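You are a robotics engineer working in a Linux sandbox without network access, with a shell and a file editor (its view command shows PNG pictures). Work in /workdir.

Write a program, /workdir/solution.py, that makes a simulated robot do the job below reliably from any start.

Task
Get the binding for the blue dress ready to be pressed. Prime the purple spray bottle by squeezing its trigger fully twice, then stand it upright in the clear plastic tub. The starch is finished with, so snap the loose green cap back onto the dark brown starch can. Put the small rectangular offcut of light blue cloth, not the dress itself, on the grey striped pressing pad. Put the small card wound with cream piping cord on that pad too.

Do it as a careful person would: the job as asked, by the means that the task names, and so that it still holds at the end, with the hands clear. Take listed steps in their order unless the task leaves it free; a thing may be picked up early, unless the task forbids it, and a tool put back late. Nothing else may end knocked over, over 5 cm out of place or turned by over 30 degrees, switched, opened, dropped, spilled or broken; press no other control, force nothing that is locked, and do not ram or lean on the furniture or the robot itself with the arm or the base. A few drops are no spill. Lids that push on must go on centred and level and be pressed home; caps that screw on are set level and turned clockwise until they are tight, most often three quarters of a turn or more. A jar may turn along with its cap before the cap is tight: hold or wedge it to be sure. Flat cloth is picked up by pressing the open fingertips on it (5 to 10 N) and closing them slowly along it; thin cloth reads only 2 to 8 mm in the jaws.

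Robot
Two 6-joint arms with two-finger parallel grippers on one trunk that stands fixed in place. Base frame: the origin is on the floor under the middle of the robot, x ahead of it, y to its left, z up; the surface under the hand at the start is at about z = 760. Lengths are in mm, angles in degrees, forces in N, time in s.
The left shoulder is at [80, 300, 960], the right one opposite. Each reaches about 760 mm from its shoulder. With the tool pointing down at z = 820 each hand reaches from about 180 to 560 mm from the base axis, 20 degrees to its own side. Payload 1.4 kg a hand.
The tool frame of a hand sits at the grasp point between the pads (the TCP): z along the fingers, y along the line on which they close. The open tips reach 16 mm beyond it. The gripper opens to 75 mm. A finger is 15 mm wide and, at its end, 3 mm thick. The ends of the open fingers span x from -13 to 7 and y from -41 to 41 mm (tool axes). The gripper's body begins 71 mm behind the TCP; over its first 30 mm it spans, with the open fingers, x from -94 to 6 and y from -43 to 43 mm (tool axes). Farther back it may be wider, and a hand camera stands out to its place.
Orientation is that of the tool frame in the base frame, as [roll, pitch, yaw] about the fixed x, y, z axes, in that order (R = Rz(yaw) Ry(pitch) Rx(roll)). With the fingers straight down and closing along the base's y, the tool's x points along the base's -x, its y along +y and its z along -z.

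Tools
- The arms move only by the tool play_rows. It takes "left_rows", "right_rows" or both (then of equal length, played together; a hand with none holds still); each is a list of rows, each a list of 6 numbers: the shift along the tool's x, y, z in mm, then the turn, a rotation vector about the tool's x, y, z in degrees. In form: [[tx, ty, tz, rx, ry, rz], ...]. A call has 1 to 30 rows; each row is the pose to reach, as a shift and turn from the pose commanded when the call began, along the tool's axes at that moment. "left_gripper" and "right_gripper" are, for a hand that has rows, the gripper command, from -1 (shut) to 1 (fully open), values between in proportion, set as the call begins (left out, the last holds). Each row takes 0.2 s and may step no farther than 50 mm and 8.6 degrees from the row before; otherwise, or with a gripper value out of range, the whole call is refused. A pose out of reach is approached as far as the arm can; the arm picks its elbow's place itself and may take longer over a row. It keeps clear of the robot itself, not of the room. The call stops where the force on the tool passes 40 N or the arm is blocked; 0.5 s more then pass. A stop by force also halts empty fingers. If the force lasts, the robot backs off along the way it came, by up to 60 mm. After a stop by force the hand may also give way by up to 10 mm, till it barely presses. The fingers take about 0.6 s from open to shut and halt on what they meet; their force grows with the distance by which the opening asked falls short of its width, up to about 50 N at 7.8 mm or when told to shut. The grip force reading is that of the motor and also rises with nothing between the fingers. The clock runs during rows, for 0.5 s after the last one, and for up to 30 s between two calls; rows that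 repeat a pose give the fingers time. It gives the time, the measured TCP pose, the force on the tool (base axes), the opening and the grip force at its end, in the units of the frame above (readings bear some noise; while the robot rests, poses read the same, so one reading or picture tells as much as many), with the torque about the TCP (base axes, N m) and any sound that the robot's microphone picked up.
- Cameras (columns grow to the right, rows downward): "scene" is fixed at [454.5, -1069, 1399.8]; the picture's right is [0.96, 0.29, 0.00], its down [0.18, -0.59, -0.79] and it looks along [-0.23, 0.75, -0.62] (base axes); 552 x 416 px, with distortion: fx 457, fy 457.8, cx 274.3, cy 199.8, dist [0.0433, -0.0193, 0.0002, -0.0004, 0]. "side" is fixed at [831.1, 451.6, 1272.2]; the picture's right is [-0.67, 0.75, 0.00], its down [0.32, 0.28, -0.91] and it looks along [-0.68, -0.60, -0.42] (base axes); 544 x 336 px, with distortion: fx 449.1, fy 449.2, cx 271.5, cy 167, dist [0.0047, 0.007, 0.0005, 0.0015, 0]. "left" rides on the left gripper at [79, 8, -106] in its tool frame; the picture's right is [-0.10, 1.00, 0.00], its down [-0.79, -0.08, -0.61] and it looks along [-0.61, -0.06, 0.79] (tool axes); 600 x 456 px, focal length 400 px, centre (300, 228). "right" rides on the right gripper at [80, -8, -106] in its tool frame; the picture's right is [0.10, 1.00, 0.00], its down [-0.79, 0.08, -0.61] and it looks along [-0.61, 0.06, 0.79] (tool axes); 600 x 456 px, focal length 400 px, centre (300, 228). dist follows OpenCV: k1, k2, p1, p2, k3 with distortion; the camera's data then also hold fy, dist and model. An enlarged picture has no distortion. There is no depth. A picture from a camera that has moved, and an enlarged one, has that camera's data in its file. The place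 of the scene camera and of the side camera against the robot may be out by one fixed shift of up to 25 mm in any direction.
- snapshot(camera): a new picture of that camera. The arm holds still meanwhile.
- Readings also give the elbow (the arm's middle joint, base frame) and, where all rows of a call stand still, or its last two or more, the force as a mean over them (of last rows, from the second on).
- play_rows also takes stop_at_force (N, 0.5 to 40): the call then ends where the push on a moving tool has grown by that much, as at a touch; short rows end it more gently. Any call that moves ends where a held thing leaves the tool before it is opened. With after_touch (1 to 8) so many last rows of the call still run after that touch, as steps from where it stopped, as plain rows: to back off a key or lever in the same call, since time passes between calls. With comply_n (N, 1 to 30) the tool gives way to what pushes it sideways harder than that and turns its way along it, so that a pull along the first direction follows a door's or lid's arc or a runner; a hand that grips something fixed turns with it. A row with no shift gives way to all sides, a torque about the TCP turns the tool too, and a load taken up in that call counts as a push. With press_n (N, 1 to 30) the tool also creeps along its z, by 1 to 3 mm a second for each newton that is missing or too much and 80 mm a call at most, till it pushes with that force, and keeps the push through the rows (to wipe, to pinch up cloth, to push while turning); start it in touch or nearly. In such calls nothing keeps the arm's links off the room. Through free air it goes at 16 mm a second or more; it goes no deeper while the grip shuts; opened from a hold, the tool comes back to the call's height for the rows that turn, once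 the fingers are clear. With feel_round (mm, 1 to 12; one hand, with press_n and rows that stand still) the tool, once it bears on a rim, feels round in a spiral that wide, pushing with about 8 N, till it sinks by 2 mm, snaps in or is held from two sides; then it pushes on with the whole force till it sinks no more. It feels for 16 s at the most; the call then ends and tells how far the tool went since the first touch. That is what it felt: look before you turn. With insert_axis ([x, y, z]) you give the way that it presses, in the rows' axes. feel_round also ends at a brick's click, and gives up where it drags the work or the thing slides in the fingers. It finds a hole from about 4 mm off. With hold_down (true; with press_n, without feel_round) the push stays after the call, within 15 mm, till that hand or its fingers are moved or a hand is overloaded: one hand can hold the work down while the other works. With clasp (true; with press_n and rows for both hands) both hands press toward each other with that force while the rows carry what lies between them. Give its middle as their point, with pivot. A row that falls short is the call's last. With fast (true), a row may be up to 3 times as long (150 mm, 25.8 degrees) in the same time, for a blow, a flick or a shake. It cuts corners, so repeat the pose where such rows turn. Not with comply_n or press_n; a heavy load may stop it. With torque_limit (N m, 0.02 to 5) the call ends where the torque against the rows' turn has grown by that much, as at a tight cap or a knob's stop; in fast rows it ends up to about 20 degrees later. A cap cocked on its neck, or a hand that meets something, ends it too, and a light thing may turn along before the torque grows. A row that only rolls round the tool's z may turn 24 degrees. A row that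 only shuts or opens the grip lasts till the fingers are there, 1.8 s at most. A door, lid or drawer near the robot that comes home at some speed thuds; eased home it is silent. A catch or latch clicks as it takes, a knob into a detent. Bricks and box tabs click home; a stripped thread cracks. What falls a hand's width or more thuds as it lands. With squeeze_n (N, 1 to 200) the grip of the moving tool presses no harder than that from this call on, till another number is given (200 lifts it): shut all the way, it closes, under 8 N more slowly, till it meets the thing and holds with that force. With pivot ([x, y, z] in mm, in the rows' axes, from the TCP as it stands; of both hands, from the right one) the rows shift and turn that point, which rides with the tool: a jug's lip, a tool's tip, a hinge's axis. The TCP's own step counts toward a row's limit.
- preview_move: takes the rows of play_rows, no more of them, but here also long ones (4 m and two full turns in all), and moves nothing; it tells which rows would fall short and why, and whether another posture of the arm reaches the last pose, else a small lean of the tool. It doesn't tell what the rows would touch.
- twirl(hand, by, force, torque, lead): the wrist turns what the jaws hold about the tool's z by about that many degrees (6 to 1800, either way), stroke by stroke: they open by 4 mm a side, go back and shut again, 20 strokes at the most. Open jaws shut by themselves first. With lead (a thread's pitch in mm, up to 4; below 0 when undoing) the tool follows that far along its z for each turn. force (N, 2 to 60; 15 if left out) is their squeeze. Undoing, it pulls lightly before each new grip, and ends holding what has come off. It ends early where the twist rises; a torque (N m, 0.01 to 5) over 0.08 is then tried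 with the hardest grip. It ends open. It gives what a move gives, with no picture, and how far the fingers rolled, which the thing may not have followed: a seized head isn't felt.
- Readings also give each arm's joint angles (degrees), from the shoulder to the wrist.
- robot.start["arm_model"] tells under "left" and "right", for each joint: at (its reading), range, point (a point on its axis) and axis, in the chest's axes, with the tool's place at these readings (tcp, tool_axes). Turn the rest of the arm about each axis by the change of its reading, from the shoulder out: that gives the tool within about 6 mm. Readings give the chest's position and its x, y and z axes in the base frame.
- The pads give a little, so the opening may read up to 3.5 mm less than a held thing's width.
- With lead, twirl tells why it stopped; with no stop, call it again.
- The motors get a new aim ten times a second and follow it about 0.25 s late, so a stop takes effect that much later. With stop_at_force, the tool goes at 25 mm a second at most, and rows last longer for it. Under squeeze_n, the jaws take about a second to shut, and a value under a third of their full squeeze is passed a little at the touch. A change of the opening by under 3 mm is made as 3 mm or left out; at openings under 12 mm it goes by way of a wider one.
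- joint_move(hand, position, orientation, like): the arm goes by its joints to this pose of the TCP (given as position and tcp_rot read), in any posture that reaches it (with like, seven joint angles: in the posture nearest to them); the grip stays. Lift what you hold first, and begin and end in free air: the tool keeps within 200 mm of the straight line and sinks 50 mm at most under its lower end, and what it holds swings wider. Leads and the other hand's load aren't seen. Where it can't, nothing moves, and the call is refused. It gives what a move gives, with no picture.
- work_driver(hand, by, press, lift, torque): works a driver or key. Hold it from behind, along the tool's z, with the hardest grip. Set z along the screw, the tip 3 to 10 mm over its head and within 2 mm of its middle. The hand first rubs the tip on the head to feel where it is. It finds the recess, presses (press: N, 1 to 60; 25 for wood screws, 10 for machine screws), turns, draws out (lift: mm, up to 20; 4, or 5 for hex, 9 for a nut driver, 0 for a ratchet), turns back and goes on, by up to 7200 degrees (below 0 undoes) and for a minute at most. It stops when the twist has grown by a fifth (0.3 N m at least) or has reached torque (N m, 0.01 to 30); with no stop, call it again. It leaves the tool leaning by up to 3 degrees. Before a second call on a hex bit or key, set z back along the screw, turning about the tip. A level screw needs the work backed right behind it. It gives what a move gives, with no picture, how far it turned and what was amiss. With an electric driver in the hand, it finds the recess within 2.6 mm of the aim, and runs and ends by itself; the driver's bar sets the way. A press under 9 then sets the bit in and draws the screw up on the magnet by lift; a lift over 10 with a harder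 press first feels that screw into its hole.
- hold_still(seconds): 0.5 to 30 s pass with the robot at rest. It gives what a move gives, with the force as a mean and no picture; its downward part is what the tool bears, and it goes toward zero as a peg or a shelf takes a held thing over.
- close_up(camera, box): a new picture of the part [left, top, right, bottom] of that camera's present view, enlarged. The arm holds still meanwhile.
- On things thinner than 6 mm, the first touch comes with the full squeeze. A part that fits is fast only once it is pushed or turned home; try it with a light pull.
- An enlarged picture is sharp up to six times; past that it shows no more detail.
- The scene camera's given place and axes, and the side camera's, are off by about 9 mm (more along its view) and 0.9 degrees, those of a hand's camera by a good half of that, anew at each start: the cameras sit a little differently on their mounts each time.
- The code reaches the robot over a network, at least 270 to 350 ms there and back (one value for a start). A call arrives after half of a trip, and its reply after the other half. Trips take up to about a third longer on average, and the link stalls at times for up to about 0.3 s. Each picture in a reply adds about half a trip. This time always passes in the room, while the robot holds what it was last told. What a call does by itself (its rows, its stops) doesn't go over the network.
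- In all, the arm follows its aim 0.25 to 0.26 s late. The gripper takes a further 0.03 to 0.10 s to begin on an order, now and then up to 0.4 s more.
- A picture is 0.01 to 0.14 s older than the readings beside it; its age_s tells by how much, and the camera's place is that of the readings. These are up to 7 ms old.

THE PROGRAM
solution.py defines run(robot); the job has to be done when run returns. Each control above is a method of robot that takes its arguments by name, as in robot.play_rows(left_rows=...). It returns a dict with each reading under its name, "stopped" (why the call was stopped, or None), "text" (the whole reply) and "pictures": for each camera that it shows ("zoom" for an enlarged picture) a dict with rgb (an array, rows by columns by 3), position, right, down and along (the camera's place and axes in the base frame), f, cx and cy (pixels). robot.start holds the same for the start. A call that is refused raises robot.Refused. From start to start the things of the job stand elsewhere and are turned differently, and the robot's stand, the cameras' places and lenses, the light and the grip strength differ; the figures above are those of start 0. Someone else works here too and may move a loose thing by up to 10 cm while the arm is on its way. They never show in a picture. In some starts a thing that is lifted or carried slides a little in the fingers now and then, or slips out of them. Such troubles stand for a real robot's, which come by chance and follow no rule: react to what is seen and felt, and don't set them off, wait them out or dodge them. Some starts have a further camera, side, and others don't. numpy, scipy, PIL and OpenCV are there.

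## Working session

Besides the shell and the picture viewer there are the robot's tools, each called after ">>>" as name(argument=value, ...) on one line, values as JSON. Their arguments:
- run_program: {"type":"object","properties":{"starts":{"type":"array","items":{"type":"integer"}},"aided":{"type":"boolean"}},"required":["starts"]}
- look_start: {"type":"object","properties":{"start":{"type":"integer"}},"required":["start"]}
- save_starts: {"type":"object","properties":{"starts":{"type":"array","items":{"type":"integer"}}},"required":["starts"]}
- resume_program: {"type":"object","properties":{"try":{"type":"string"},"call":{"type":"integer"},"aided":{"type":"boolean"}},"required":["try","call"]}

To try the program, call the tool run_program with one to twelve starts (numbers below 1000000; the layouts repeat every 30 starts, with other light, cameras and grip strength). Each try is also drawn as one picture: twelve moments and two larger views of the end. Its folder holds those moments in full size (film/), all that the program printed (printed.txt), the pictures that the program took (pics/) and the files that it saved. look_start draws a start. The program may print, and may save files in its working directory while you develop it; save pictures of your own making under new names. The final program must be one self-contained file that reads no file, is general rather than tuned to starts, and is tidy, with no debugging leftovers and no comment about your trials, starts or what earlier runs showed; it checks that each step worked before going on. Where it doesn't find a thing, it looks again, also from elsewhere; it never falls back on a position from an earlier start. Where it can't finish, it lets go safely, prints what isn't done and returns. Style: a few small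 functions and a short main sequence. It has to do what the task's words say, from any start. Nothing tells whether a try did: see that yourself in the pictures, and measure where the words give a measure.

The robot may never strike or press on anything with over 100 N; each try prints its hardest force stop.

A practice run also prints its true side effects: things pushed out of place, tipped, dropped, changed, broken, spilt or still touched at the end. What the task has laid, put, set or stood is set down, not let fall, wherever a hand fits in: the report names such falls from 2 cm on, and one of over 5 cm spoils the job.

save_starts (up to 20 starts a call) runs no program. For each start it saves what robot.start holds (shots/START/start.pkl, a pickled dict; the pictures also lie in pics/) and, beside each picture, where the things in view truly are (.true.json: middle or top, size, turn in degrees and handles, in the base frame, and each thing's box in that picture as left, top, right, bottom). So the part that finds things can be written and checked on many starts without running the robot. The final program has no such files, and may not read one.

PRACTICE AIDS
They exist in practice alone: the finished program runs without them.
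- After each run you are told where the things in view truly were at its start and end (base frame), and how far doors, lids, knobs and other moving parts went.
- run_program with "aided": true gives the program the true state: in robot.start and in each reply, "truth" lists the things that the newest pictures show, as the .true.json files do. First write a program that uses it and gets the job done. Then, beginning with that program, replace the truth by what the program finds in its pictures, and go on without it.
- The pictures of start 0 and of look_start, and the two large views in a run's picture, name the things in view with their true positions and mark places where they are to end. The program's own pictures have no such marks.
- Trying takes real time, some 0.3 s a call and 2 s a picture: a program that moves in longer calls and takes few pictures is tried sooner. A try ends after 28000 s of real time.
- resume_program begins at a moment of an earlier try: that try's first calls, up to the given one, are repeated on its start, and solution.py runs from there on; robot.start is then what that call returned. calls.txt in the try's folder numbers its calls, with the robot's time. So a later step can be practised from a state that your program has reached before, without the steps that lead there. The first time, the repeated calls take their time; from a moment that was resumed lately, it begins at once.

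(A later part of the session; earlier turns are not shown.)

>>> run_program(starts=[140,141,142,143,144,145,146,147,148,149,150,151])

```text
start 140: the program ran to its end; ended at 550 s after 260 calls; force stops 1, the hardest at 40 N; side effects: none; picture: runs/021_start140/film.png
truly, at the start (base frame, mm): small spray bottle middle [495.0, 55.0, 861.0], turned 100.0 degrees; small spray bottle trigger middle [499.0, 25.0, 918.0], turned to -0.0 degrees (shut 0.0, open 20.0); notions tub top [460.0, 280.0, 764.0], turned -4.0 degrees; starch can middle [415.0, 44.0, 823.0], turned 71.0 degrees; blue offcut middle [655.0, -54.0, 761.0], its own corners [[568.0, -113.0, 761.0], [735.0, -109.0, 767.0], [741.0, -4.0, 760.0], [574.0, -7.0, 760.0]], 100% lying open; pressing pad top [533.0, -260.0, 781.0], turned 0.0 degrees; card of piping cord middle [422.0, -61.0, 775.0], turned 91.0 degrees; spray button middle [415.0, 44.0, 891.0], slid to -0.0 (shut 0.0, open 2.0); starch can cap middle [390.0, 140.0, 777.0], turned -90.0 degrees; notions tub middle [460.0, 280.0, 785.0], turned 0.0 degrees; pressing pad middle [533.0, -260.0, 772.0], turned 0.0 degrees
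truly, at the end (base frame, mm): small spray bottle middle [469.0, 280.0, 865.0], turned -180.0 degrees; small spray bottle trigger middle [499.0, 280.0, 921.0], turned to -0.0 degrees (shut 0.0, open 20.0); notions tub top [460.0, 280.0, 763.0], turned -4.0 degrees; starch can middle [415.0, 44.0, 823.0], turned 71.0 degrees; blue offcut middle [570.0, -250.0, 788.0], its own corners [[488.0, -296.0, 805.0], [644.0, -292.0, 785.0], [635.0, -194.0, 781.0], [526.0, -218.0, 781.0]], 72% lying open; pressing pad top [533.0, -260.0, 781.0], turned 0.0 degrees; card of piping cord middle [430.0, -185.0, 794.0], turned 91.0 degrees; spray button middle [415.0, 44.0, 891.0], slid to -0.0 (shut 0.0, open 2.0); starch can cap middle [415.0, 44.0, 884.0], turned -84.0 degrees; notions tub middle [460.0, 280.0, 785.0], turned 0.0 degrees; pressing pad middle [533.0, -260.0, 772.0], turned 0.0 degrees
truly, parts that move: small spray bottle trigger turns from 0 (shut) to 20 (open) degrees: -0 at the start, -0 to 20 on the way, -0 at the end; spray button slides from 0 (shut) to 2 (open) mm: -0 at the start, -0 to -0 on the way, -0 at the end; top desk pedestal drawer slides from 0 (shut) to 455 (open) mm: 0 at the start, 0 to 0 on the way, 0 at the end; bobbin cover slides from 0 (shut) to 38 (open) mm: 0 at the start, 0 to 0 on the way, 0 at the end; start button slides from 0 (shut) to 2 (open) mm: -0 at the start, -0 to -0 on the way, -0 at the end; reverse lever slides from 0 (shut) to 12 (open) mm: -0 at the start, -0 to -0 on the way, -0 at the end; stitch pattern dial turns from 0 (shut) to 90 (open) degrees: 0 at the start, 0 to 0 on the way, 0 at the end; stitch length dial turns from 0 (shut) to 180 (open) degrees: 0 at the start, 0 to 0 on the way, 0 at the end
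Trouble: the cap did not snap on.
All done.

start 141: the program ran to its end; ended at 422 s after 198 calls; force stops 0; side effects: none; picture: runs/021_start141/film.png
truly, at the start (base frame, mm): small spray bottle middle [467.0, 72.0, 861.0], turned 23.0 degrees; small spray bottle trigger middle [440.0, 61.0, 918.0], turned to -0.0 degrees (shut 0.0, open 20.0); notions tub top [410.0, 180.0, 764.0], turned -4.0 degrees; starch can middle [453.0, -63.0, 823.0], turned 145.0 degrees; blue offcut middle [605.0, -154.0, 761.0], its own corners [[518.0, -214.0, 761.0], [685.0, -209.0, 767.0], [691.0, -104.0, 760.0], [524.0, -107.0, 760.0]], 100% lying open; pressing pad top [483.0, -360.0, 781.0], turned 0.0 degrees; card of piping cord middle [341.0, -81.0, 775.0], turned 125.0 degrees; spray button middle [453.0, -63.0, 891.0], slid to -0.0 (shut 0.0, open 2.0); starch can cap middle [340.0, 40.0, 777.0], turned -90.0 degrees; notions tub middle [410.0, 180.0, 785.0], turned 0.0 degrees; pressing pad middle [483.0, -360.0, 772.0], turned 0.0 degrees
truly, at the end (base frame, mm): small spray bottle middle [404.0, 175.0, 865.0], turned 0.0 degrees; small spray bottle trigger middle [374.0, 175.0, 921.0], turned to -0.0 degrees (shut 0.0, open 20.0); starch can middle [453.0, -63.0, 823.0], turned 145.0 degrees; blue offcut middle [518.0, -349.0, 785.0], its own corners [[440.0, -412.0, 788.0], [586.0, -390.0, 782.0], [591.0, -289.0, 780.0], [471.0, -342.0, 781.0]], 83% lying open; pressing pad top [483.0, -360.0, 781.0], turned 0.0 degrees; card of piping cord middle [374.0, -287.0, 794.0], turned 96.0 degrees; notions tub middle [410.0, 180.0, 785.0], turned 0.0 degrees; spray button middle [453.0, -63.0, 891.0], slid to -0.0 (shut 0.0,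 open 2.0); starch can cap middle [453.0, -63.0, 884.0], turned -121.0 degrees; pressing pad middle [483.0, -360.0, 772.0], turned 0.0 degrees
truly, parts that move: small spray bottle trigger turns from 0 (shut) to 20 (open) degrees: -0 at the start, -0 to 20 on the way, -0 at the end; spray button slides from 0 (shut) to 2 (open) mm: -0 at the start, -0 to -0 on the way, -0 at the end; stitch length dial turns from 0 (shut) to 180 (open) degrees: 0 at the start, 0 to 0 on the way, 0 at the end
All done.

start 142: the program ran to its end; ended at 488 s after 217 calls; force stops 0; side effects: none; picture: runs/021_start142/film.png
truly, at the start (base frame, mm): small spray bottle middle [457.0, 151.0, 861.0], turned 135.0 degrees; small spray bottle trigger middle [478.0, 130.0, 918.0], turned to -0.0 degrees (shut 0.0, open 20.0); notions tub top [410.0, 280.0, 764.0], turned -4.0 degrees; starch can middle [379.0, 3.0, 823.0], turned -95.0 degrees; blue offcut middle [605.0, -54.0, 761.0], its own corners [[518.0, -113.0, 761.0], [685.0, -109.0, 767.0], [691.0, -4.0, 760.0], [524.0, -7.0, 760.0]], 100% lying open; pressing pad top [483.0, -260.0, 781.0], turned 0.0 degrees; card of piping cord middle [461.0, -30.0, 775.0], turned 97.0 degrees; spray button middle [379.0, 3.0, 891.0], slid to -0.0 (shut 0.0, open 2.0); marker pen middle [350.0, 600.0, 769.0], turned -90.0 degrees; starch can cap middle [340.0, 140.0, 777.0], turned -90.0 degrees; notions tub middle [410.0, 280.0, 785.0], turned 0.0 degrees; pressing pad middle [483.0, -260.0, 772.0], turned 0.0 degrees
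truly, at the end (base frame, mm): small spray bottle middle [417.0, 278.0, 865.0], turned -180.0 degrees; small spray bottle trigger middle [447.0, 278.0, 921.0], turned to -0.0 degrees (shut 0.0, open 20.0); starch can middle [379.0, 3.0, 823.0], turned -95.0 degrees; blue offcut middle [520.0, -252.0, 785.0], its own corners [[427.0, -292.0, 783.0], [578.0, -300.0, 783.0], [606.0, -208.0, 780.0], [471.0, -221.0, 781.0]], 90% lying open; pressing pad top [483.0, -260.0, 781.0], turned 0.0 degrees; card of piping cord middle [410.0, -185.0, 794.0], turned 99.0 degrees; notions tub middle [410.0, 280.0, 785.0], turned 0.0 degrees; starch can cap middle [379.0, 3.0, 884.0], turned -91.0 degrees; pressing pad middle [483.0, -260.0, 772.0], turned 0.0 degrees; marker pen middle [350.0, 600.0, 769.0], turned -90.0 degrees
truly, parts that move: small spray bottle trigger turns from 0 (shut) to 20 (open) degrees: -0 at the start, -0 to 20 on the way, -0 at the end; spray button slides from 0 (shut) to 2 (open) mm: -0 at the start, -0 to -0 on the way, -0 at the end; bobbin cover slides from 0 (shut) to 38 (open) mm: 0 at the start, 0 to 0 on the way, 0 at the end; start button slides from 0 (shut) to 2 (open) mm: -0 at the start, -0 to -0 on the way, -0 at the end; reverse lever slides from 0 (shut) to 12 (open) mm: -0 at the start, -0 to -0 on the way, -0 at the end; stitch pattern dial turns from 0 (shut) to 90 (open) degrees: 0 at the start, 0 to 0 on the way, 0 at the end; stitch length dial turns from 0 (shut) to 180 (open) degrees: 0 at the start, 0 to 0 on the way, 0 at the end
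Trouble: the fingers missed the card.
All done.

start 143: the program ran to its end; ended at 437 s after 203 calls; force stops 0; side effects: none; picture: runs/021_start143/film.png
truly, at the start (base frame, mm): small spray bottle middle [460.0, 84.0, 861.0], turned -89.0 degrees; small spray bottle trigger middle [459.0, 114.0, 918.0], turned to -0.0 degrees (shut 0.0, open 20.0); notions tub top [360.0, 230.0, 764.0], turned -4.0 degrees; starch can middle [364.0, 22.0, 823.0], turned 105.0 degrees; blue offcut middle [556.0, -104.0, 761.0], its own corners [[468.0, -163.0, 761.0], [636.0, -159.0, 766.0], [642.0, -54.0, 760.0], [475.0, -56.0, 760.0]], 100% lying open; pressing pad top [433.0, -310.0, 781.0], turned 0.0 degrees; card of piping cord middle [438.0, -114.0, 775.0], turned -168.0 degrees; spray button middle [364.0, 22.0, 891.0], slid to -0.0 (shut 0.0, open 2.0); starch can cap middle [290.0, 90.0, 777.0], turned -90.0 degrees; notions tub middle [360.0, 230.0, 785.0], turned 0.0 degrees; pressing pad middle [433.0, -310.0, 772.0], turned 0.0 degrees; marker pen middle [300.0, 550.0, 769.0], turned -90.0 degrees
truly, at the end (base frame, mm): small spray bottle middle [356.0, 227.0, 865.0], turned 0.0 degrees; small spray bottle trigger middle [327.0, 227.0, 921.0], turned to -0.0 degrees (shut 0.0, open 20.0); notions tub top [360.0, 230.0, 763.0], turned -4.0 degrees; starch can middle [366.0, 20.0, 823.0], turned 105.0 degrees; blue offcut middle [453.0, -305.0, 788.0], its own corners [[384.0, -333.0, 782.0], [519.0, -344.0, 790.0], [528.0, -251.0, 780.0], [414.0, -301.0, 781.0]], 70% lying open; pressing pad top [433.0, -310.0, 781.0], turned 0.0 degrees; card of piping cord middle [360.0, -235.0, 794.0], turned -168.0 degrees; notions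 tub middle [360.0, 230.0, 785.0], turned 0.0 degrees; spray button middle [366.0, 20.0, 891.0], slid to -0.0 (shut 0.0, open 2.0); starch can cap middle [366.0, 20.0, 884.0], turned -121.0 degrees; pressing pad middle [433.0, -310.0, 772.0], turned 0.0 degrees; marker pen middle [300.0, 550.0, 769.0], turned -90.0 degrees
truly, parts that move: small spray bottle trigger turns from 0 (shut) to 20 (open) degrees: -0 at the start, -0 to 20 on the way, -0 at the end; spray button slides from 0 (shut) to 2 (open) mm: -0 at the start, -0 to -0 on the way, -0 at the end; top desk pedestal drawer slides from 0 (shut) to 455 (open) mm: 0 at the start, 0 to 0 on the way, 0 at the end; bobbin cover slides from 0 (shut) to 38 (open) mm: 0 at the start, 0 to 0 on the way, 0 at the end; reverse lever slides from 0 (shut) to 12 (open) mm: -0 at the start, -0 to -0 on the way, -0 at the end; presser foot lever turns from 0 (shut) to 20 (open) degrees: 14.1 at the start, 14.1 to 14.1 on the way, 14.1 at the end; stitch pattern dial turns from 0 (shut) to 90 (open) degrees: 0 at the start, 0 to 0 on the way, 0 at the end; stitch length dial turns from 0 (shut) to 180 (open) degrees: 0 at the start, 0 to 0 on the way, 0 at the end
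All done.

start 144: the program ran to its end; ended at 439 s after 188 calls; force stops 0; side effects: none; picture: runs/021_start144/film.png
truly, at the start (base frame, mm): small spray bottle middle [481.0, 104.0, 861.0], turned -43.0 degrees; small spray bottle trigger middle [460.0, 125.0, 918.0], turned to -0.0 degrees (shut 0.0, open 20.0); notions tub top [410.0, 280.0, 764.0], turned -4.0 degrees; starch can middle [461.0, 1.0, 823.0], turned -1.0 degrees; blue offcut middle [605.0, -54.0, 761.0], its own corners [[518.0, -114.0, 761.0], [685.0, -109.0, 767.0], [691.0, -4.0, 760.0], [524.0, -7.0, 760.0]], 100% lying open; pressing pad top [483.0, -260.0, 781.0], turned 0.0 degrees; card of piping cord middle [311.0, -29.0, 775.0], turned -110.0 degrees; starch can cap middle [340.0, 140.0, 777.0], turned -90.0 degrees; spray button middle [461.0, 1.0, 891.0], slid to -0.0 (shut 0.0, open 2.0); notions tub middle [410.0, 280.0, 785.0], turned 0.0 degrees; pressing pad middle [483.0, -260.0, 772.0], turned 0.0 degrees
truly, at the end (base frame, mm): small spray bottle middle [403.0, 278.0, 865.0], turned -1.0 degrees; small spray bottle trigger middle [373.0, 278.0, 921.0], turned to -0.0 degrees (shut 0.0, open 20.0); notions tub top [410.0, 280.0, 763.0], turned -4.0 degrees; starch can middle [461.0, 1.0, 823.0], turned -1.0 degrees; blue offcut middle [514.0, -252.0, 787.0], its own corners [[422.0, -294.0, 783.0], [585.0, -284.0, 790.0], [575.0, -204.0, 780.0], [489.0, -225.0, 781.0]], 67% lying open; pressing pad top [483.0, -260.0, 781.0], turned 0.0 degrees; card of piping cord middle [375.0, -184.0, 794.0], turned -109.0 degrees; notions tub middle [410.0, 280.0, 785.0], turned 0.0 degrees; pressing pad middle [483.0, -260.0, 772.0], turned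 0.0 degrees; spray button middle [461.0, 1.0, 891.0], slid to -0.0 (shut 0.0, open 2.0); starch can cap middle [461.0, 1.0, 884.0], turned -123.0 degrees; marker pen middle [350.0, 600.0, 769.0], turned -90.0 degrees
truly, parts that move: small spray bottle trigger turns from 0 (shut) to 20 (open) degrees: -0 at the start, -0 to 20 on the way, -0 at the end; spray button slides from 0 (shut) to 2 (open) mm: -0 at the start, -0 to -0 on the way, -0 at the end; bobbin cover slides from 0 (shut) to 38 (open) mm: 0 at the start, 0 to 0 on the way, 0 at the end; start button slides from 0 (shut) to 2 (open) mm: -0 at the start, -0 to -0 on the way, -0 at the end; middle desk pedestal drawer slides from 0 (shut) to 455 (open) mm: 0 at the start, 0 to 0 on the way, 0 at the end; reverse lever slides from 0 (shut) to 12 (open) mm: -0 at the start, -0 to -0 on the way, -0 at the end; stitch pattern dial turns from 0 (shut) to 90 (open) degrees: 0 at the start, 0 to 0 on the way, 0 at the end; stitch length dial turns from 0 (shut) to 180 (open) degrees: 0 at the start, 0 to 0 on the way, 0 at the end
All done.

start 145: the program ran to its end; ended at 426 s after 201 calls; force stops 0; side effects: none; picture: runs/021_start145/film.png
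truly, at the start (base frame, mm): small spray bottle middle [475.0, 49.0, 861.0], turned 86.0 degrees; small spray bottle trigger middle [473.0, 19.0, 918.0], turned to -0.0 degrees (shut 0.0, open 20.0); notions tub top [410.0, 180.0, 764.0], turned -4.0 degrees; starch can middle [387.0, -53.0, 823.0], turned -55.0 degrees; blue offcut middle [602.0, -155.0, 763.0], its own corners [[518.0, -214.0, 773.0], [679.0, -213.0, 764.0], [688.0, -108.0, 760.0], [527.0, -109.0, 781.0]], 100% lying open; pressing pad top [483.0, -360.0, 781.0], turned 0.0 degrees; card of piping cord middle [499.0, -145.0, 775.0], turned 82.0 degrees; spray button middle [387.0, -53.0, 891.0], slid to -0.0 (shut 0.0, open 2.0); marker pen middle [350.0, 500.0, 769.0], turned -90.0 degrees; starch can cap middle [340.0, 40.0, 777.0], turned -90.0 degrees; purple clip jaw middle [350.0, 698.0, 772.0], turned to -0.0 degrees (shut 0.0, open 32.0); pressing pad middle [483.0, -360.0, 772.0], turned 0.0 degrees; fabric clip middle [350.0, 697.0, 764.0], turned -90.0 degrees; notions tub middle [410.0, 180.0, 785.0], turned 0.0 degrees
truly, at the end (base frame, mm): small spray bottle middle [403.0, 175.0, 865.0], turned -1.0 degrees; small spray bottle trigger middle [373.0, 175.0, 921.0], turned to -0.0 degrees (shut 0.0, open 20.0); notions tub top [410.0, 180.0, 763.0], turned -4.0 degrees; starch can middle [389.0, -52.0, 823.0], turned -55.0 degrees; blue offcut middle [499.0, -343.0, 785.0], its own corners [[406.0, -369.0, 782.0], [569.0, -397.0, 787.0], [569.0, -292.0, 780.0], [457.0, -336.0, 781.0]], 79% lying open; pressing pad top [483.0, -360.0, 781.0], turned 0.0 degrees; card of piping cord middle [376.0, -288.0, 794.0], turned 83.0 degrees; starch can cap middle [389.0, -52.0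, 884.0], turned -105.0 degrees; notions tub middle [410.0, 180.0, 785.0], turned 0.0 degrees; marker pen middle [350.0, 500.0, 769.0], turned -90.0 degrees; pressing pad middle [483.0, -360.0, 772.0], turned 0.0 degrees
truly, parts that move: small spray bottle trigger turns from 0 (shut) to 20 (open) degrees: -0 at the start, -0 to 20 on the way, -0 at the end; spray button slides from 0 (shut) to 2 (open) mm: -0 at the start, -0 to -0 on the way, -0 at the end; purple clip jaw turns from 0 (shut) to 32 (open) degrees: -0 at the start, -0 to -0 on the way, -0 at the end; bobbin cover slides from 0 (shut) to 38 (open) mm: 0 at the start, 0 to 0 on the way, 0 at the end; start button slides from 0 (shut) to 2 (open) mm: -0 at the start, -0 to -0 on the way, -0 at the end; reverse lever slides from 0 (shut) to 12 (open) mm: -0 at the start, -0 to -0 on the way, -0 at the end; stitch length dial turns from 0 (shut) to 180 (open) degrees: 0 at the start, 0 to 0 on the way, 0 at the end
All done.

start 146: the program ran to its end; ended at 486 s after 215 calls; force stops 0; side effects: none; picture: runs/021_start146/film.png
truly, at the start (base frame, mm): small spray bottle middle [461.0, -63.0, 861.0], turned 114.0 degrees; small spray bottle trigger middle [473.0, -90.0, 918.0], turned to -0.0 degrees (shut 0.0, open 20.0); notions tub top [410.0, 180.0, 764.0], turned -4.0 degrees; starch can middle [303.0, -69.0, 823.0], turned 104.0 degrees; blue offcut middle [605.0, -154.0, 761.0], its own corners [[518.0, -214.0, 761.0], [685.0, -208.0, 767.0], [691.0, -104.0, 760.0], [524.0, -107.0, 760.0]], 100% lying open; pressing pad top [483.0, -360.0, 781.0], turned 0.0 degrees; card of piping cord middle [410.0, -180.0, 775.0], turned -90.0 degrees; spray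 button middle [303.0, -69.0, 891.0], slid to -0.0 (shut 0.0, open 2.0); starch can cap middle [340.0, 40.0, 777.0], turned -90.0 degrees; notions tub middle [410.0, 180.0, 785.0], turned 0.0 degrees; pressing pad middle [483.0, -360.0, 772.0], turned 0.0 degrees
truly, at the end (base frame, mm): small spray bottle middle [422.0, 173.0, 865.0], turned 179.0 degrees; small spray bottle trigger middle [452.0, 172.0, 921.0], turned to -0.0 degrees (shut 0.0, open 20.0); notions tub top [410.0, 180.0, 763.0], turned -4.0 degrees; starch can middle [304.0, -68.0, 823.0], turned 104.0 degrees; blue offcut middle [517.0, -350.0, 788.0], its own corners [[452.0, -360.0, 782.0], [590.0, -384.0, 787.0], [590.0, -294.0, 781.0], [476.0, -358.0, 788.0]], 73% lying open; pressing pad top [483.0, -360.0, 781.0], turned 0.0 degrees; card of piping cord middle [411.0, -284.0, 794.0], turned -88.0 degrees; spray button middle [304.0, -68.0, 891.0], slid to -0.0 (shut 0.0, open 2.0); starch can cap middle [304.0, -68.0, 884.0], turned -105.0 degrees; notions tub middle [410.0, 180.0, 785.0], turned 0.0 degrees; pressing pad middle [483.0, -360.0, 772.0], turned 0.0 degrees
truly, parts that move: small spray bottle trigger turns from 0 (shut) to 20 (open) degrees: -0 at the start, -0 to 20 on the way, -0 at the end; spray button slides from 0 (shut) to 2 (open) mm: -0 at the start, -0 to -0 on the way, -0 at the end; top desk pedestal drawer slides from 0 (shut) to 455 (open) mm: 0 at the start, 0 to 0 on the way, 0 at the end; bobbin cover slides from 0 (shut) to 38 (open) mm: 0 at the start, 0 to 0 on the way, 0 at the end; stitch length dial turns from 0 (shut) to 180 (open) degrees: 0 at the start, 0 to 0 on the way, 0 at the end
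All done.

start 147: the program ran to its end; ended at 401 s after 180 calls; force stops 0; side effects: none; picture: runs/021_start147/film.png
truly, at the start (base frame, mm): small spray bottle middle [511.0, 36.0, 861.0], turned -5.0 degrees; small spray bottle trigger middle [481.0, 38.0, 918.0], turned to -0.0 degrees (shut 0.0, open 20.0); notions tub top [460.0, 230.0, 764.0], turned -4.0 degrees; starch can middle [394.0, -53.0, 823.0], turned -91.0 degrees; blue offcut middle [655.0, -104.0, 761.0], its own corners [[568.0, -164.0, 761.0], [735.0, -159.0, 767.0], [741.0, -54.0, 760.0], [574.0, -57.0, 760.0]], 100% lying open; pressing pad top [533.0, -310.0, 781.0], turned 0.0 degrees; card of piping cord middle [486.0, -34.0, 775.0], turned 180.0 degrees; spray button middle [394.0, -53.0, 891.0], slid to -0.0 (shut 0.0, open 2.0); starch can cap middle [390.0, 90.0, 777.0], turned -90.0 degrees; notions tub middle [460.0, 230.0, 785.0], turned 0.0 degrees; pressing pad middle [533.0, -310.0, 772.0], turned 0.0 degrees
truly, at the end (base frame, mm): small spray bottle middle [455.0, 229.0, 865.0], turned 0.0 degrees; small spray bottle trigger middle [425.0, 229.0, 921.0], turned to -0.0 degrees (shut 0.0, open 20.0); notions tub top [460.0, 230.0, 763.0], turned -4.0 degrees; starch can middle [394.0, -53.0, 823.0], turned -91.0 degrees; blue offcut middle [561.0, -307.0, 790.0], its own corners [[499.0, -364.0, 783.0], [611.0, -348.0, 783.0], [637.0, -260.0, 790.0], [510.0, -266.0, 781.0]], 71% lying open; pressing pad top [533.0, -310.0, 782.0], turned 0.0 degrees; card of piping cord middle [476.0, -127.0, 775.0], turned 176.0 degrees; starch can cap middle [394.0, -53.0, 884.0], turned -121.0 degrees; notions tub middle [460.0, 230.0, 785.0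], turned 0.0 degrees; marker pen middle [400.0, 550.0, 769.0], turned -90.0 degrees; pressing pad middle [533.0, -310.0, 773.0], turned 0.0 degrees
truly, parts that move: small spray bottle trigger turns from 0 (shut) to 20 (open) degrees: -0 at the start, -0 to 20 on the way, -0 at the end; spray button slides from 0 (shut) to 2 (open) mm: -0 at the start, -0 to -0 on the way, -0 at the end; top desk pedestal drawer slides from 0 (shut) to 455 (open) mm: 0 at the start, 0 to 0 on the way, 0 at the end; bobbin cover slides from 0 (shut) to 38 (open) mm: 0 at the start, 0 to 0 on the way, 0 at the end; start button slides from 0 (shut) to 2 (open) mm: -0 at the start, -0 to -0 on the way, -0 at the end; middle desk pedestal drawer slides from 0 (shut) to 455 (open) mm: 0 at the start, 0 to 0 on the way, 0 at the end; reverse lever slides from 0 (shut) to 12 (open) mm: -0 at the start, -0 to -0 on the way, -0 at the end; stitch pattern dial turns from 0 (shut) to 90 (open) degrees: 0 at the start, 0 to 0 on the way, 0 at the end
Trouble: no hand can move the card from where it is.
Trouble: no hand can move the card from where it is.
Trouble: no hand can move the card from where it is.
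Trouble: no hand can move the card from where it is.
Trouble: no hand can move the card from where it is.
Not done: putting the card of cord on the pad.

start 148: the program ran to its end; ended at 430 s after 192 calls; force stops 0; side effects: none; picture: runs/021_start148/film.png
truly, at the start (base frame, mm): small spray bottle middle [471.0, 132.0, 861.0], turned -18.0 degrees; small spray bottle trigger middle [443.0, 141.0, 918.0], turned to -0.0 degrees (shut 0.0, open 20.0); starch can middle [305.0, 54.0, 823.0], turned 17.0 degrees; blue offcut middle [605.0, -54.0, 761.0], its own corners [[518.0, -114.0, 761.0], [685.0, -109.0, 767.0], [691.0, -4.0, 760.0], [524.0, -7.0, 760.0]], 100% lying open; pressing pad top [483.0, -260.0, 781.0], turned 0.0 degrees; card of piping cord middle [453.0, -58.0, 775.0], turned 95.0 degrees; spray button middle [305.0, 54.0, 891.0], slid to -0.0 (shut 0.0, open 2.0); starch can cap middle [340.0, 140.0, 777.0], turned -90.0 degrees; notions tub middle [410.0, 280.0, 785.0], turned 0.0 degrees; pressing pad middle [483.0, -260.0, 772.0], turned 0.0 degrees
truly, at the end (base frame, mm): small spray bottle middle [405.0, 277.0, 865.0], turned 1.0 degrees; small spray bottle trigger middle [375.0, 277.0, 921.0], turned to -0.0 degrees (shut 0.0, open 20.0); notions tub top [410.0, 280.0, 763.0], turned -4.0 degrees; starch can middle [306.0, 53.0, 823.0], turned 17.0 degrees; blue offcut middle [522.0, -251.0, 788.0], its own corners [[445.0, -243.0, 781.0], [590.0, -289.0, 786.0], [603.0, -209.0, 781.0], [474.0, -245.0, 781.0]], 67% lying open; pressing pad top [483.0, -260.0, 781.0], turned 0.0 degrees; card of piping cord middle [409.0, -187.0, 794.0], turned 94.0 degrees; spray button middle [306.0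, 53.0, 891.0], slid to -0.0 (shut 0.0, open 2.0); starch can cap middle [306.0, 53.0, 884.0], turned -135.0 degrees; notions tub middle [410.0, 280.0, 785.0], turned 0.0 degrees; pressing pad middle [483.0, -260.0, 772.0], turned 0.0 degrees; marker pen middle [350.0, 600.0, 769.0], turned -90.0 degrees
truly, parts that move: small spray bottle trigger turns from 0 (shut) to 20 (open) degrees: -0 at the start, -0 to 20 on the way, -0 at the end; spray button slides from 0 (shut) to 2 (open) mm: -0 at the start, -0 to -0 on the way, -0 at the end; top desk pedestal drawer slides from 0 (shut) to 455 (open) mm: 0 at the start, 0 to 0 on the way, 0 at the end; bobbin cover slides from 0 (shut) to 38 (open) mm: 0 at the start, 0 to 0 on the way, 0 at the end; middle desk pedestal drawer slides from 0 (shut) to 455 (open) mm: 0 at the start, 0 to 0 on the way, 0 at the end; start button slides from 0 (shut) to 2 (open) mm: -0 at the start, -0 to -0 on the way, -0 at the end; reverse lever slides from 0 (shut) to 12 (open) mm: -0 at the start, -0 to -0 on the way, -0 at the end; stitch pattern dial turns from 0 (shut) to 90 (open) degrees: 0 at the start, 0 to 0 on the way, 0 at the end
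All done.

start 149: the program ran to its end; ended at 435 s after 199 calls; force stops 0; side effects: none; picture: runs/021_start149/film.png
truly, at the start (base frame, mm): small spray bottle middle [424.0, 37.0, 861.0], turned 27.0 degrees; small spray bottle trigger middle [397.0, 23.0, 918.0], turned to -0.0 degrees (shut 0.0, open 20.0); notions tub top [360.0, 230.0, 764.0], turned -4.0 degrees; starch can middle [281.0, -98.0, 823.0], turned -162.0 degrees; blue offcut middle [555.0, -104.0, 761.0], its own corners [[468.0, -164.0, 761.0], [635.0, -159.0, 767.0], [641.0, -54.0, 760.0], [474.0, -57.0, 760.0]], 100% lying open; pressing pad top [433.0, -310.0, 781.0], turned 0.0 degrees; card of piping cord middle [420.0, -99.0, 775.0], turned 141.0 degrees; spray button middle [281.0, -98.0, 891.0], slid to -0.0 (shut 0.0, open 2.0); starch can cap middle [290.0, 90.0, 777.0], turned -90.0 degrees; notions tub middle [360.0, 230.0, 785.0], turned 0.0 degrees; pressing pad middle [433.0, -310.0, 772.0], turned 0.0 degrees
truly, at the end (base frame, mm): small spray bottle middle [357.0, 227.0, 865.0], turned 0.0 degrees; small spray bottle trigger middle [327.0, 227.0, 921.0], turned to -0.0 degrees (shut 0.0, open 20.0); notions tub top [360.0, 230.0, 763.0], turned -4.0 degrees; starch can middle [283.0, -98.0, 823.0], turned -162.0 degrees; blue offcut middle [454.0, -296.0, 786.0], its own corners [[365.0, -340.0, 783.0], [529.0, -334.0, 788.0], [517.0, -246.0, 780.0], [423.0, -289.0, 781.0]], 77% lying open; pressing pad top [433.0, -310.0, 781.0], turned 0.0 degrees; card of piping cord middle [357.0, -232.0, 794.0], turned 142.0 degrees; spray button middle [283.0, -98.0, 891.0], slid to -0.0 (shut 0.0, open 2.0); starch can cap middle [283.0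, -98.0, 884.0], turned -73.0 degrees; notions tub middle [360.0, 230.0, 785.0], turned 0.0 degrees; pressing pad middle [433.0, -310.0, 772.0], turned 0.0 degrees; marker pen middle [300.0, 550.0, 769.0], turned -90.0 degrees
truly, parts that move: small spray bottle trigger turns from 0 (shut) to 20 (open) degrees: -0 at the start, -0 to 20 on the way, -0 at the end; spray button slides from 0 (shut) to 2 (open) mm: -0 at the start, -0 to -0 on the way, -0 at the end; bobbin cover slides from 0 (shut) to 38 (open) mm: 0 at the start, 0 to 0 on the way, 0 at the end; start button slides from 0 (shut) to 2 (open) mm: -0 at the start, -0 to -0 on the way, -0 at the end; stitch pattern dial turns from 0 (shut) to 90 (open) degrees: 0 at the start, 0 to 0 on the way, 0 at the end; stitch length dial turns from 0 (shut) to 180 (open) degrees: 0 at the start, 0 to 0 on the way, 0 at the end
All done.

start 150: the program ran to its end; ended at 457 s after 199 calls; force stops 0; side effects: none; picture: runs/021_start150/film.png
truly, at the start (base frame, mm): small spray bottle middle [378.0, -247.0, 861.0], turned 22.0 degrees; small spray bottle trigger middle [350.0, -258.0, 918.0], turned to -0.0 degrees (shut 0.0, open 20.0); notions tub top [453.0, -127.0, 764.0], turned -49.0 degrees; starch can middle [223.0, -211.0, 823.0], turned 21.0 degrees; blue offcut middle [355.0, -501.0, 761.0], its own corners [[250.0, -482.0, 761.0], [372.0, -597.0, 767.0], [451.0, -527.0, 760.0], [330.0, -411.0, 760.0]], 100% lying open; pressing pad top [122.0, -560.0, 781.0], turned -45.0 degrees; card of piping cord middle [250.0, -399.0, 775.0], turned 129.0 degrees; spray button middle [223.0, -211.0, 891.0], slid to -0.0 (shut 0.0, open 2.0); starch can cap middle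 [304.0, -177.0, 777.0], turned -135.0 degrees; notions tub middle [453.0, -127.0, 785.0], turned -45.0 degrees; pressing pad middle [122.0, -560.0, 772.0], turned -45.0 degrees; marker pen middle [636.0, 141.0, 769.0], turned -135.0 degrees
truly, at the end (base frame, mm): small spray bottle middle [439.0, -127.0, 865.0], turned -15.0 degrees; small spray bottle trigger middle [410.0, -119.0, 921.0], turned to -0.0 degrees (shut 0.0, open 20.0); notions tub top [453.0, -127.0, 763.0], turned -49.0 degrees; starch can middle [223.0, -212.0, 823.0], turned 21.0 degrees; blue offcut middle [147.0, -569.0, 786.0], its own corners [[52.0, -530.0, 789.0], [149.0, -659.0, 787.0], [236.0, -604.0, 781.0], [133.0, -528.0, 784.0]], 84% lying open; pressing pad top [122.0, -560.0, 782.0], turned -45.0 degrees; card of piping cord middle [-17.0, -533.0, 797.0], turned 131.0 degrees; spray button middle [223.0, -212.0, 891.0], slid to -0.0 (shut 0.0, open 2.0); starch can cap middle [223.0, -212.0, 884.0], turned -91.0 degrees; pressing pad middle [122.0, -560.0, 773.0], turned -45.0 degrees; notions tub middle [453.0, -127.0, 785.0], turned -45.0 degrees
truly, parts that move: small spray bottle trigger turns from 0 (shut) to 20 (open) degrees: -0 at the start, -0 to 20 on the way, -0 at the end; spray button slides from 0 (shut) to 2 (open) mm: -0 at the start, -0 to -0 on the way, -0 at the end; top desk pedestal drawer slides from 0 (shut) to 455 (open) mm: 0 at the start, 0 to 0 on the way, 0 at the end; bobbin cover slides from 0 (shut) to 38 (open) mm: 0 at the start, 0 to 0 on the way, 0 at the end; middle desk pedestal drawer slides from 0 (shut) to 455 (open) mm: 0 at the start, 0 to 0 on the way, 0 at the end; reverse lever slides from 0 (shut) to 12 (open) mm: -0 at the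 start, -0 to -0 on the way, -0 at the end; stitch pattern dial turns from 0 (shut) to 90 (open) degrees: 0 at the start, 0 to 0 on the way, 0 at the end; stitch length dial turns from 0 (shut) to 180 (open) degrees: 0 at the start, 0 to 0 on the way, 0 at the end
Trouble: the arm was stopped while it carried the card.
All done.

start 151: the program ran to its end; ended at 385 s after 175 calls; force stops 0; side effects: none; picture: runs/021_start151/film.png
truly, at the start (base frame, mm): small spray bottle middle [435.0, 185.0, 861.0], turned -178.0 degrees; small spray bottle trigger middle [465.0, 186.0, 918.0], turned to -0.0 degrees (shut 0.0, open 20.0); notions tub top [410.0, 280.0, 764.0], turned -4.0 degrees; starch can middle [337.0, 21.0, 823.0], turned 2.0 degrees; blue offcut middle [605.0, -54.0, 761.0], its own corners [[518.0, -114.0, 761.0], [685.0, -109.0, 767.0], [691.0, -4.0, 760.0], [524.0, -7.0, 760.0]], 100% lying open; pressing pad top [483.0, -260.0, 781.0], turned 0.0 degrees; card of piping cord middle [441.0, 55.0, 775.0], turned 168.0 degrees; marker pen middle [350.0, 600.0, 769.0], turned -90.0 degrees; starch can cap middle [340.0, 140.0, 777.0], turned -90.0 degrees; notions tub middle [410.0, 280.0, 785.0], turned 0.0 degrees; pressing pad middle [483.0, -260.0, 772.0], turned 0.0 degrees; purple clip jaw middle [350.0, 798.0, 772.0], turned to -0.0 degrees (shut 0.0, open 32.0)
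truly, at the end (base frame, mm): small spray bottle middle [420.0, 276.0, 865.0], turned 180.0 degrees; small spray bottle trigger middle [450.0, 276.0, 921.0], turned to -0.0 degrees (shut 0.0, open 20.0); notions tub top [410.0, 280.0, 763.0], turned -4.0 degrees; starch can middle [338.0, 20.0, 823.0], turned 2.0 degrees; blue offcut middle [519.0, -249.0, 789.0], its own corners [[456.0, -262.0, 782.0], [585.0, -296.0, 782.0], [601.0, -207.0, 780.0], [471.0, -247.0, 783.0]], 72% lying open; pressing pad top [483.0, -260.0, 781.0], turned 0.0 degrees; card of piping cord middle [371.0, -182.0, 794.0], turned 169.0 degrees; notions tub middle [410.0, 280.0, 785.0], turned 0.0 degrees; starch can cap middle [338.0, 20.0, 884.0], turned -135.0 degrees; pressing pad middle [483.0, -260.0, 772.0], turned 0.0 degrees; marker pen middle [350.0, 600.0, 769.0], turned -90.0 degrees
truly, parts that move: small spray bottle trigger turns from 0 (shut) to 20 (open) degrees: -0 at the start, -0 to 20 on the way, -0 at the end; purple clip jaw turns from 0 (shut) to 32 (open) degrees: -0 at the start, -0 to -0 on the way, -0 at the end; spray button slides from 0 (shut) to 2 (open) mm: -0 at the start, -0 to -0 on the way, -0 at the end; top desk pedestal drawer slides from 0 (shut) to 455 (open) mm: 0 at the start, 0 to 0 on the way, 0 at the end; bobbin cover slides from 0 (shut) to 38 (open) mm: 0 at the start, 0 to 0 on the way, 0 at the end; start button slides from 0 (shut) to 2 (open) mm: -0 at the start, -0 to -0 on the way, -0 at the end; middle desk pedestal drawer slides from 0 (shut) to 455 (open) mm: 0 at the start, 0 to 0 on the way, 0 at the end; stitch length dial turns from 0 (shut) to 180 (open) degrees: 0 at the start, 0 to 0 on the way, 0 at the end
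All done.
```

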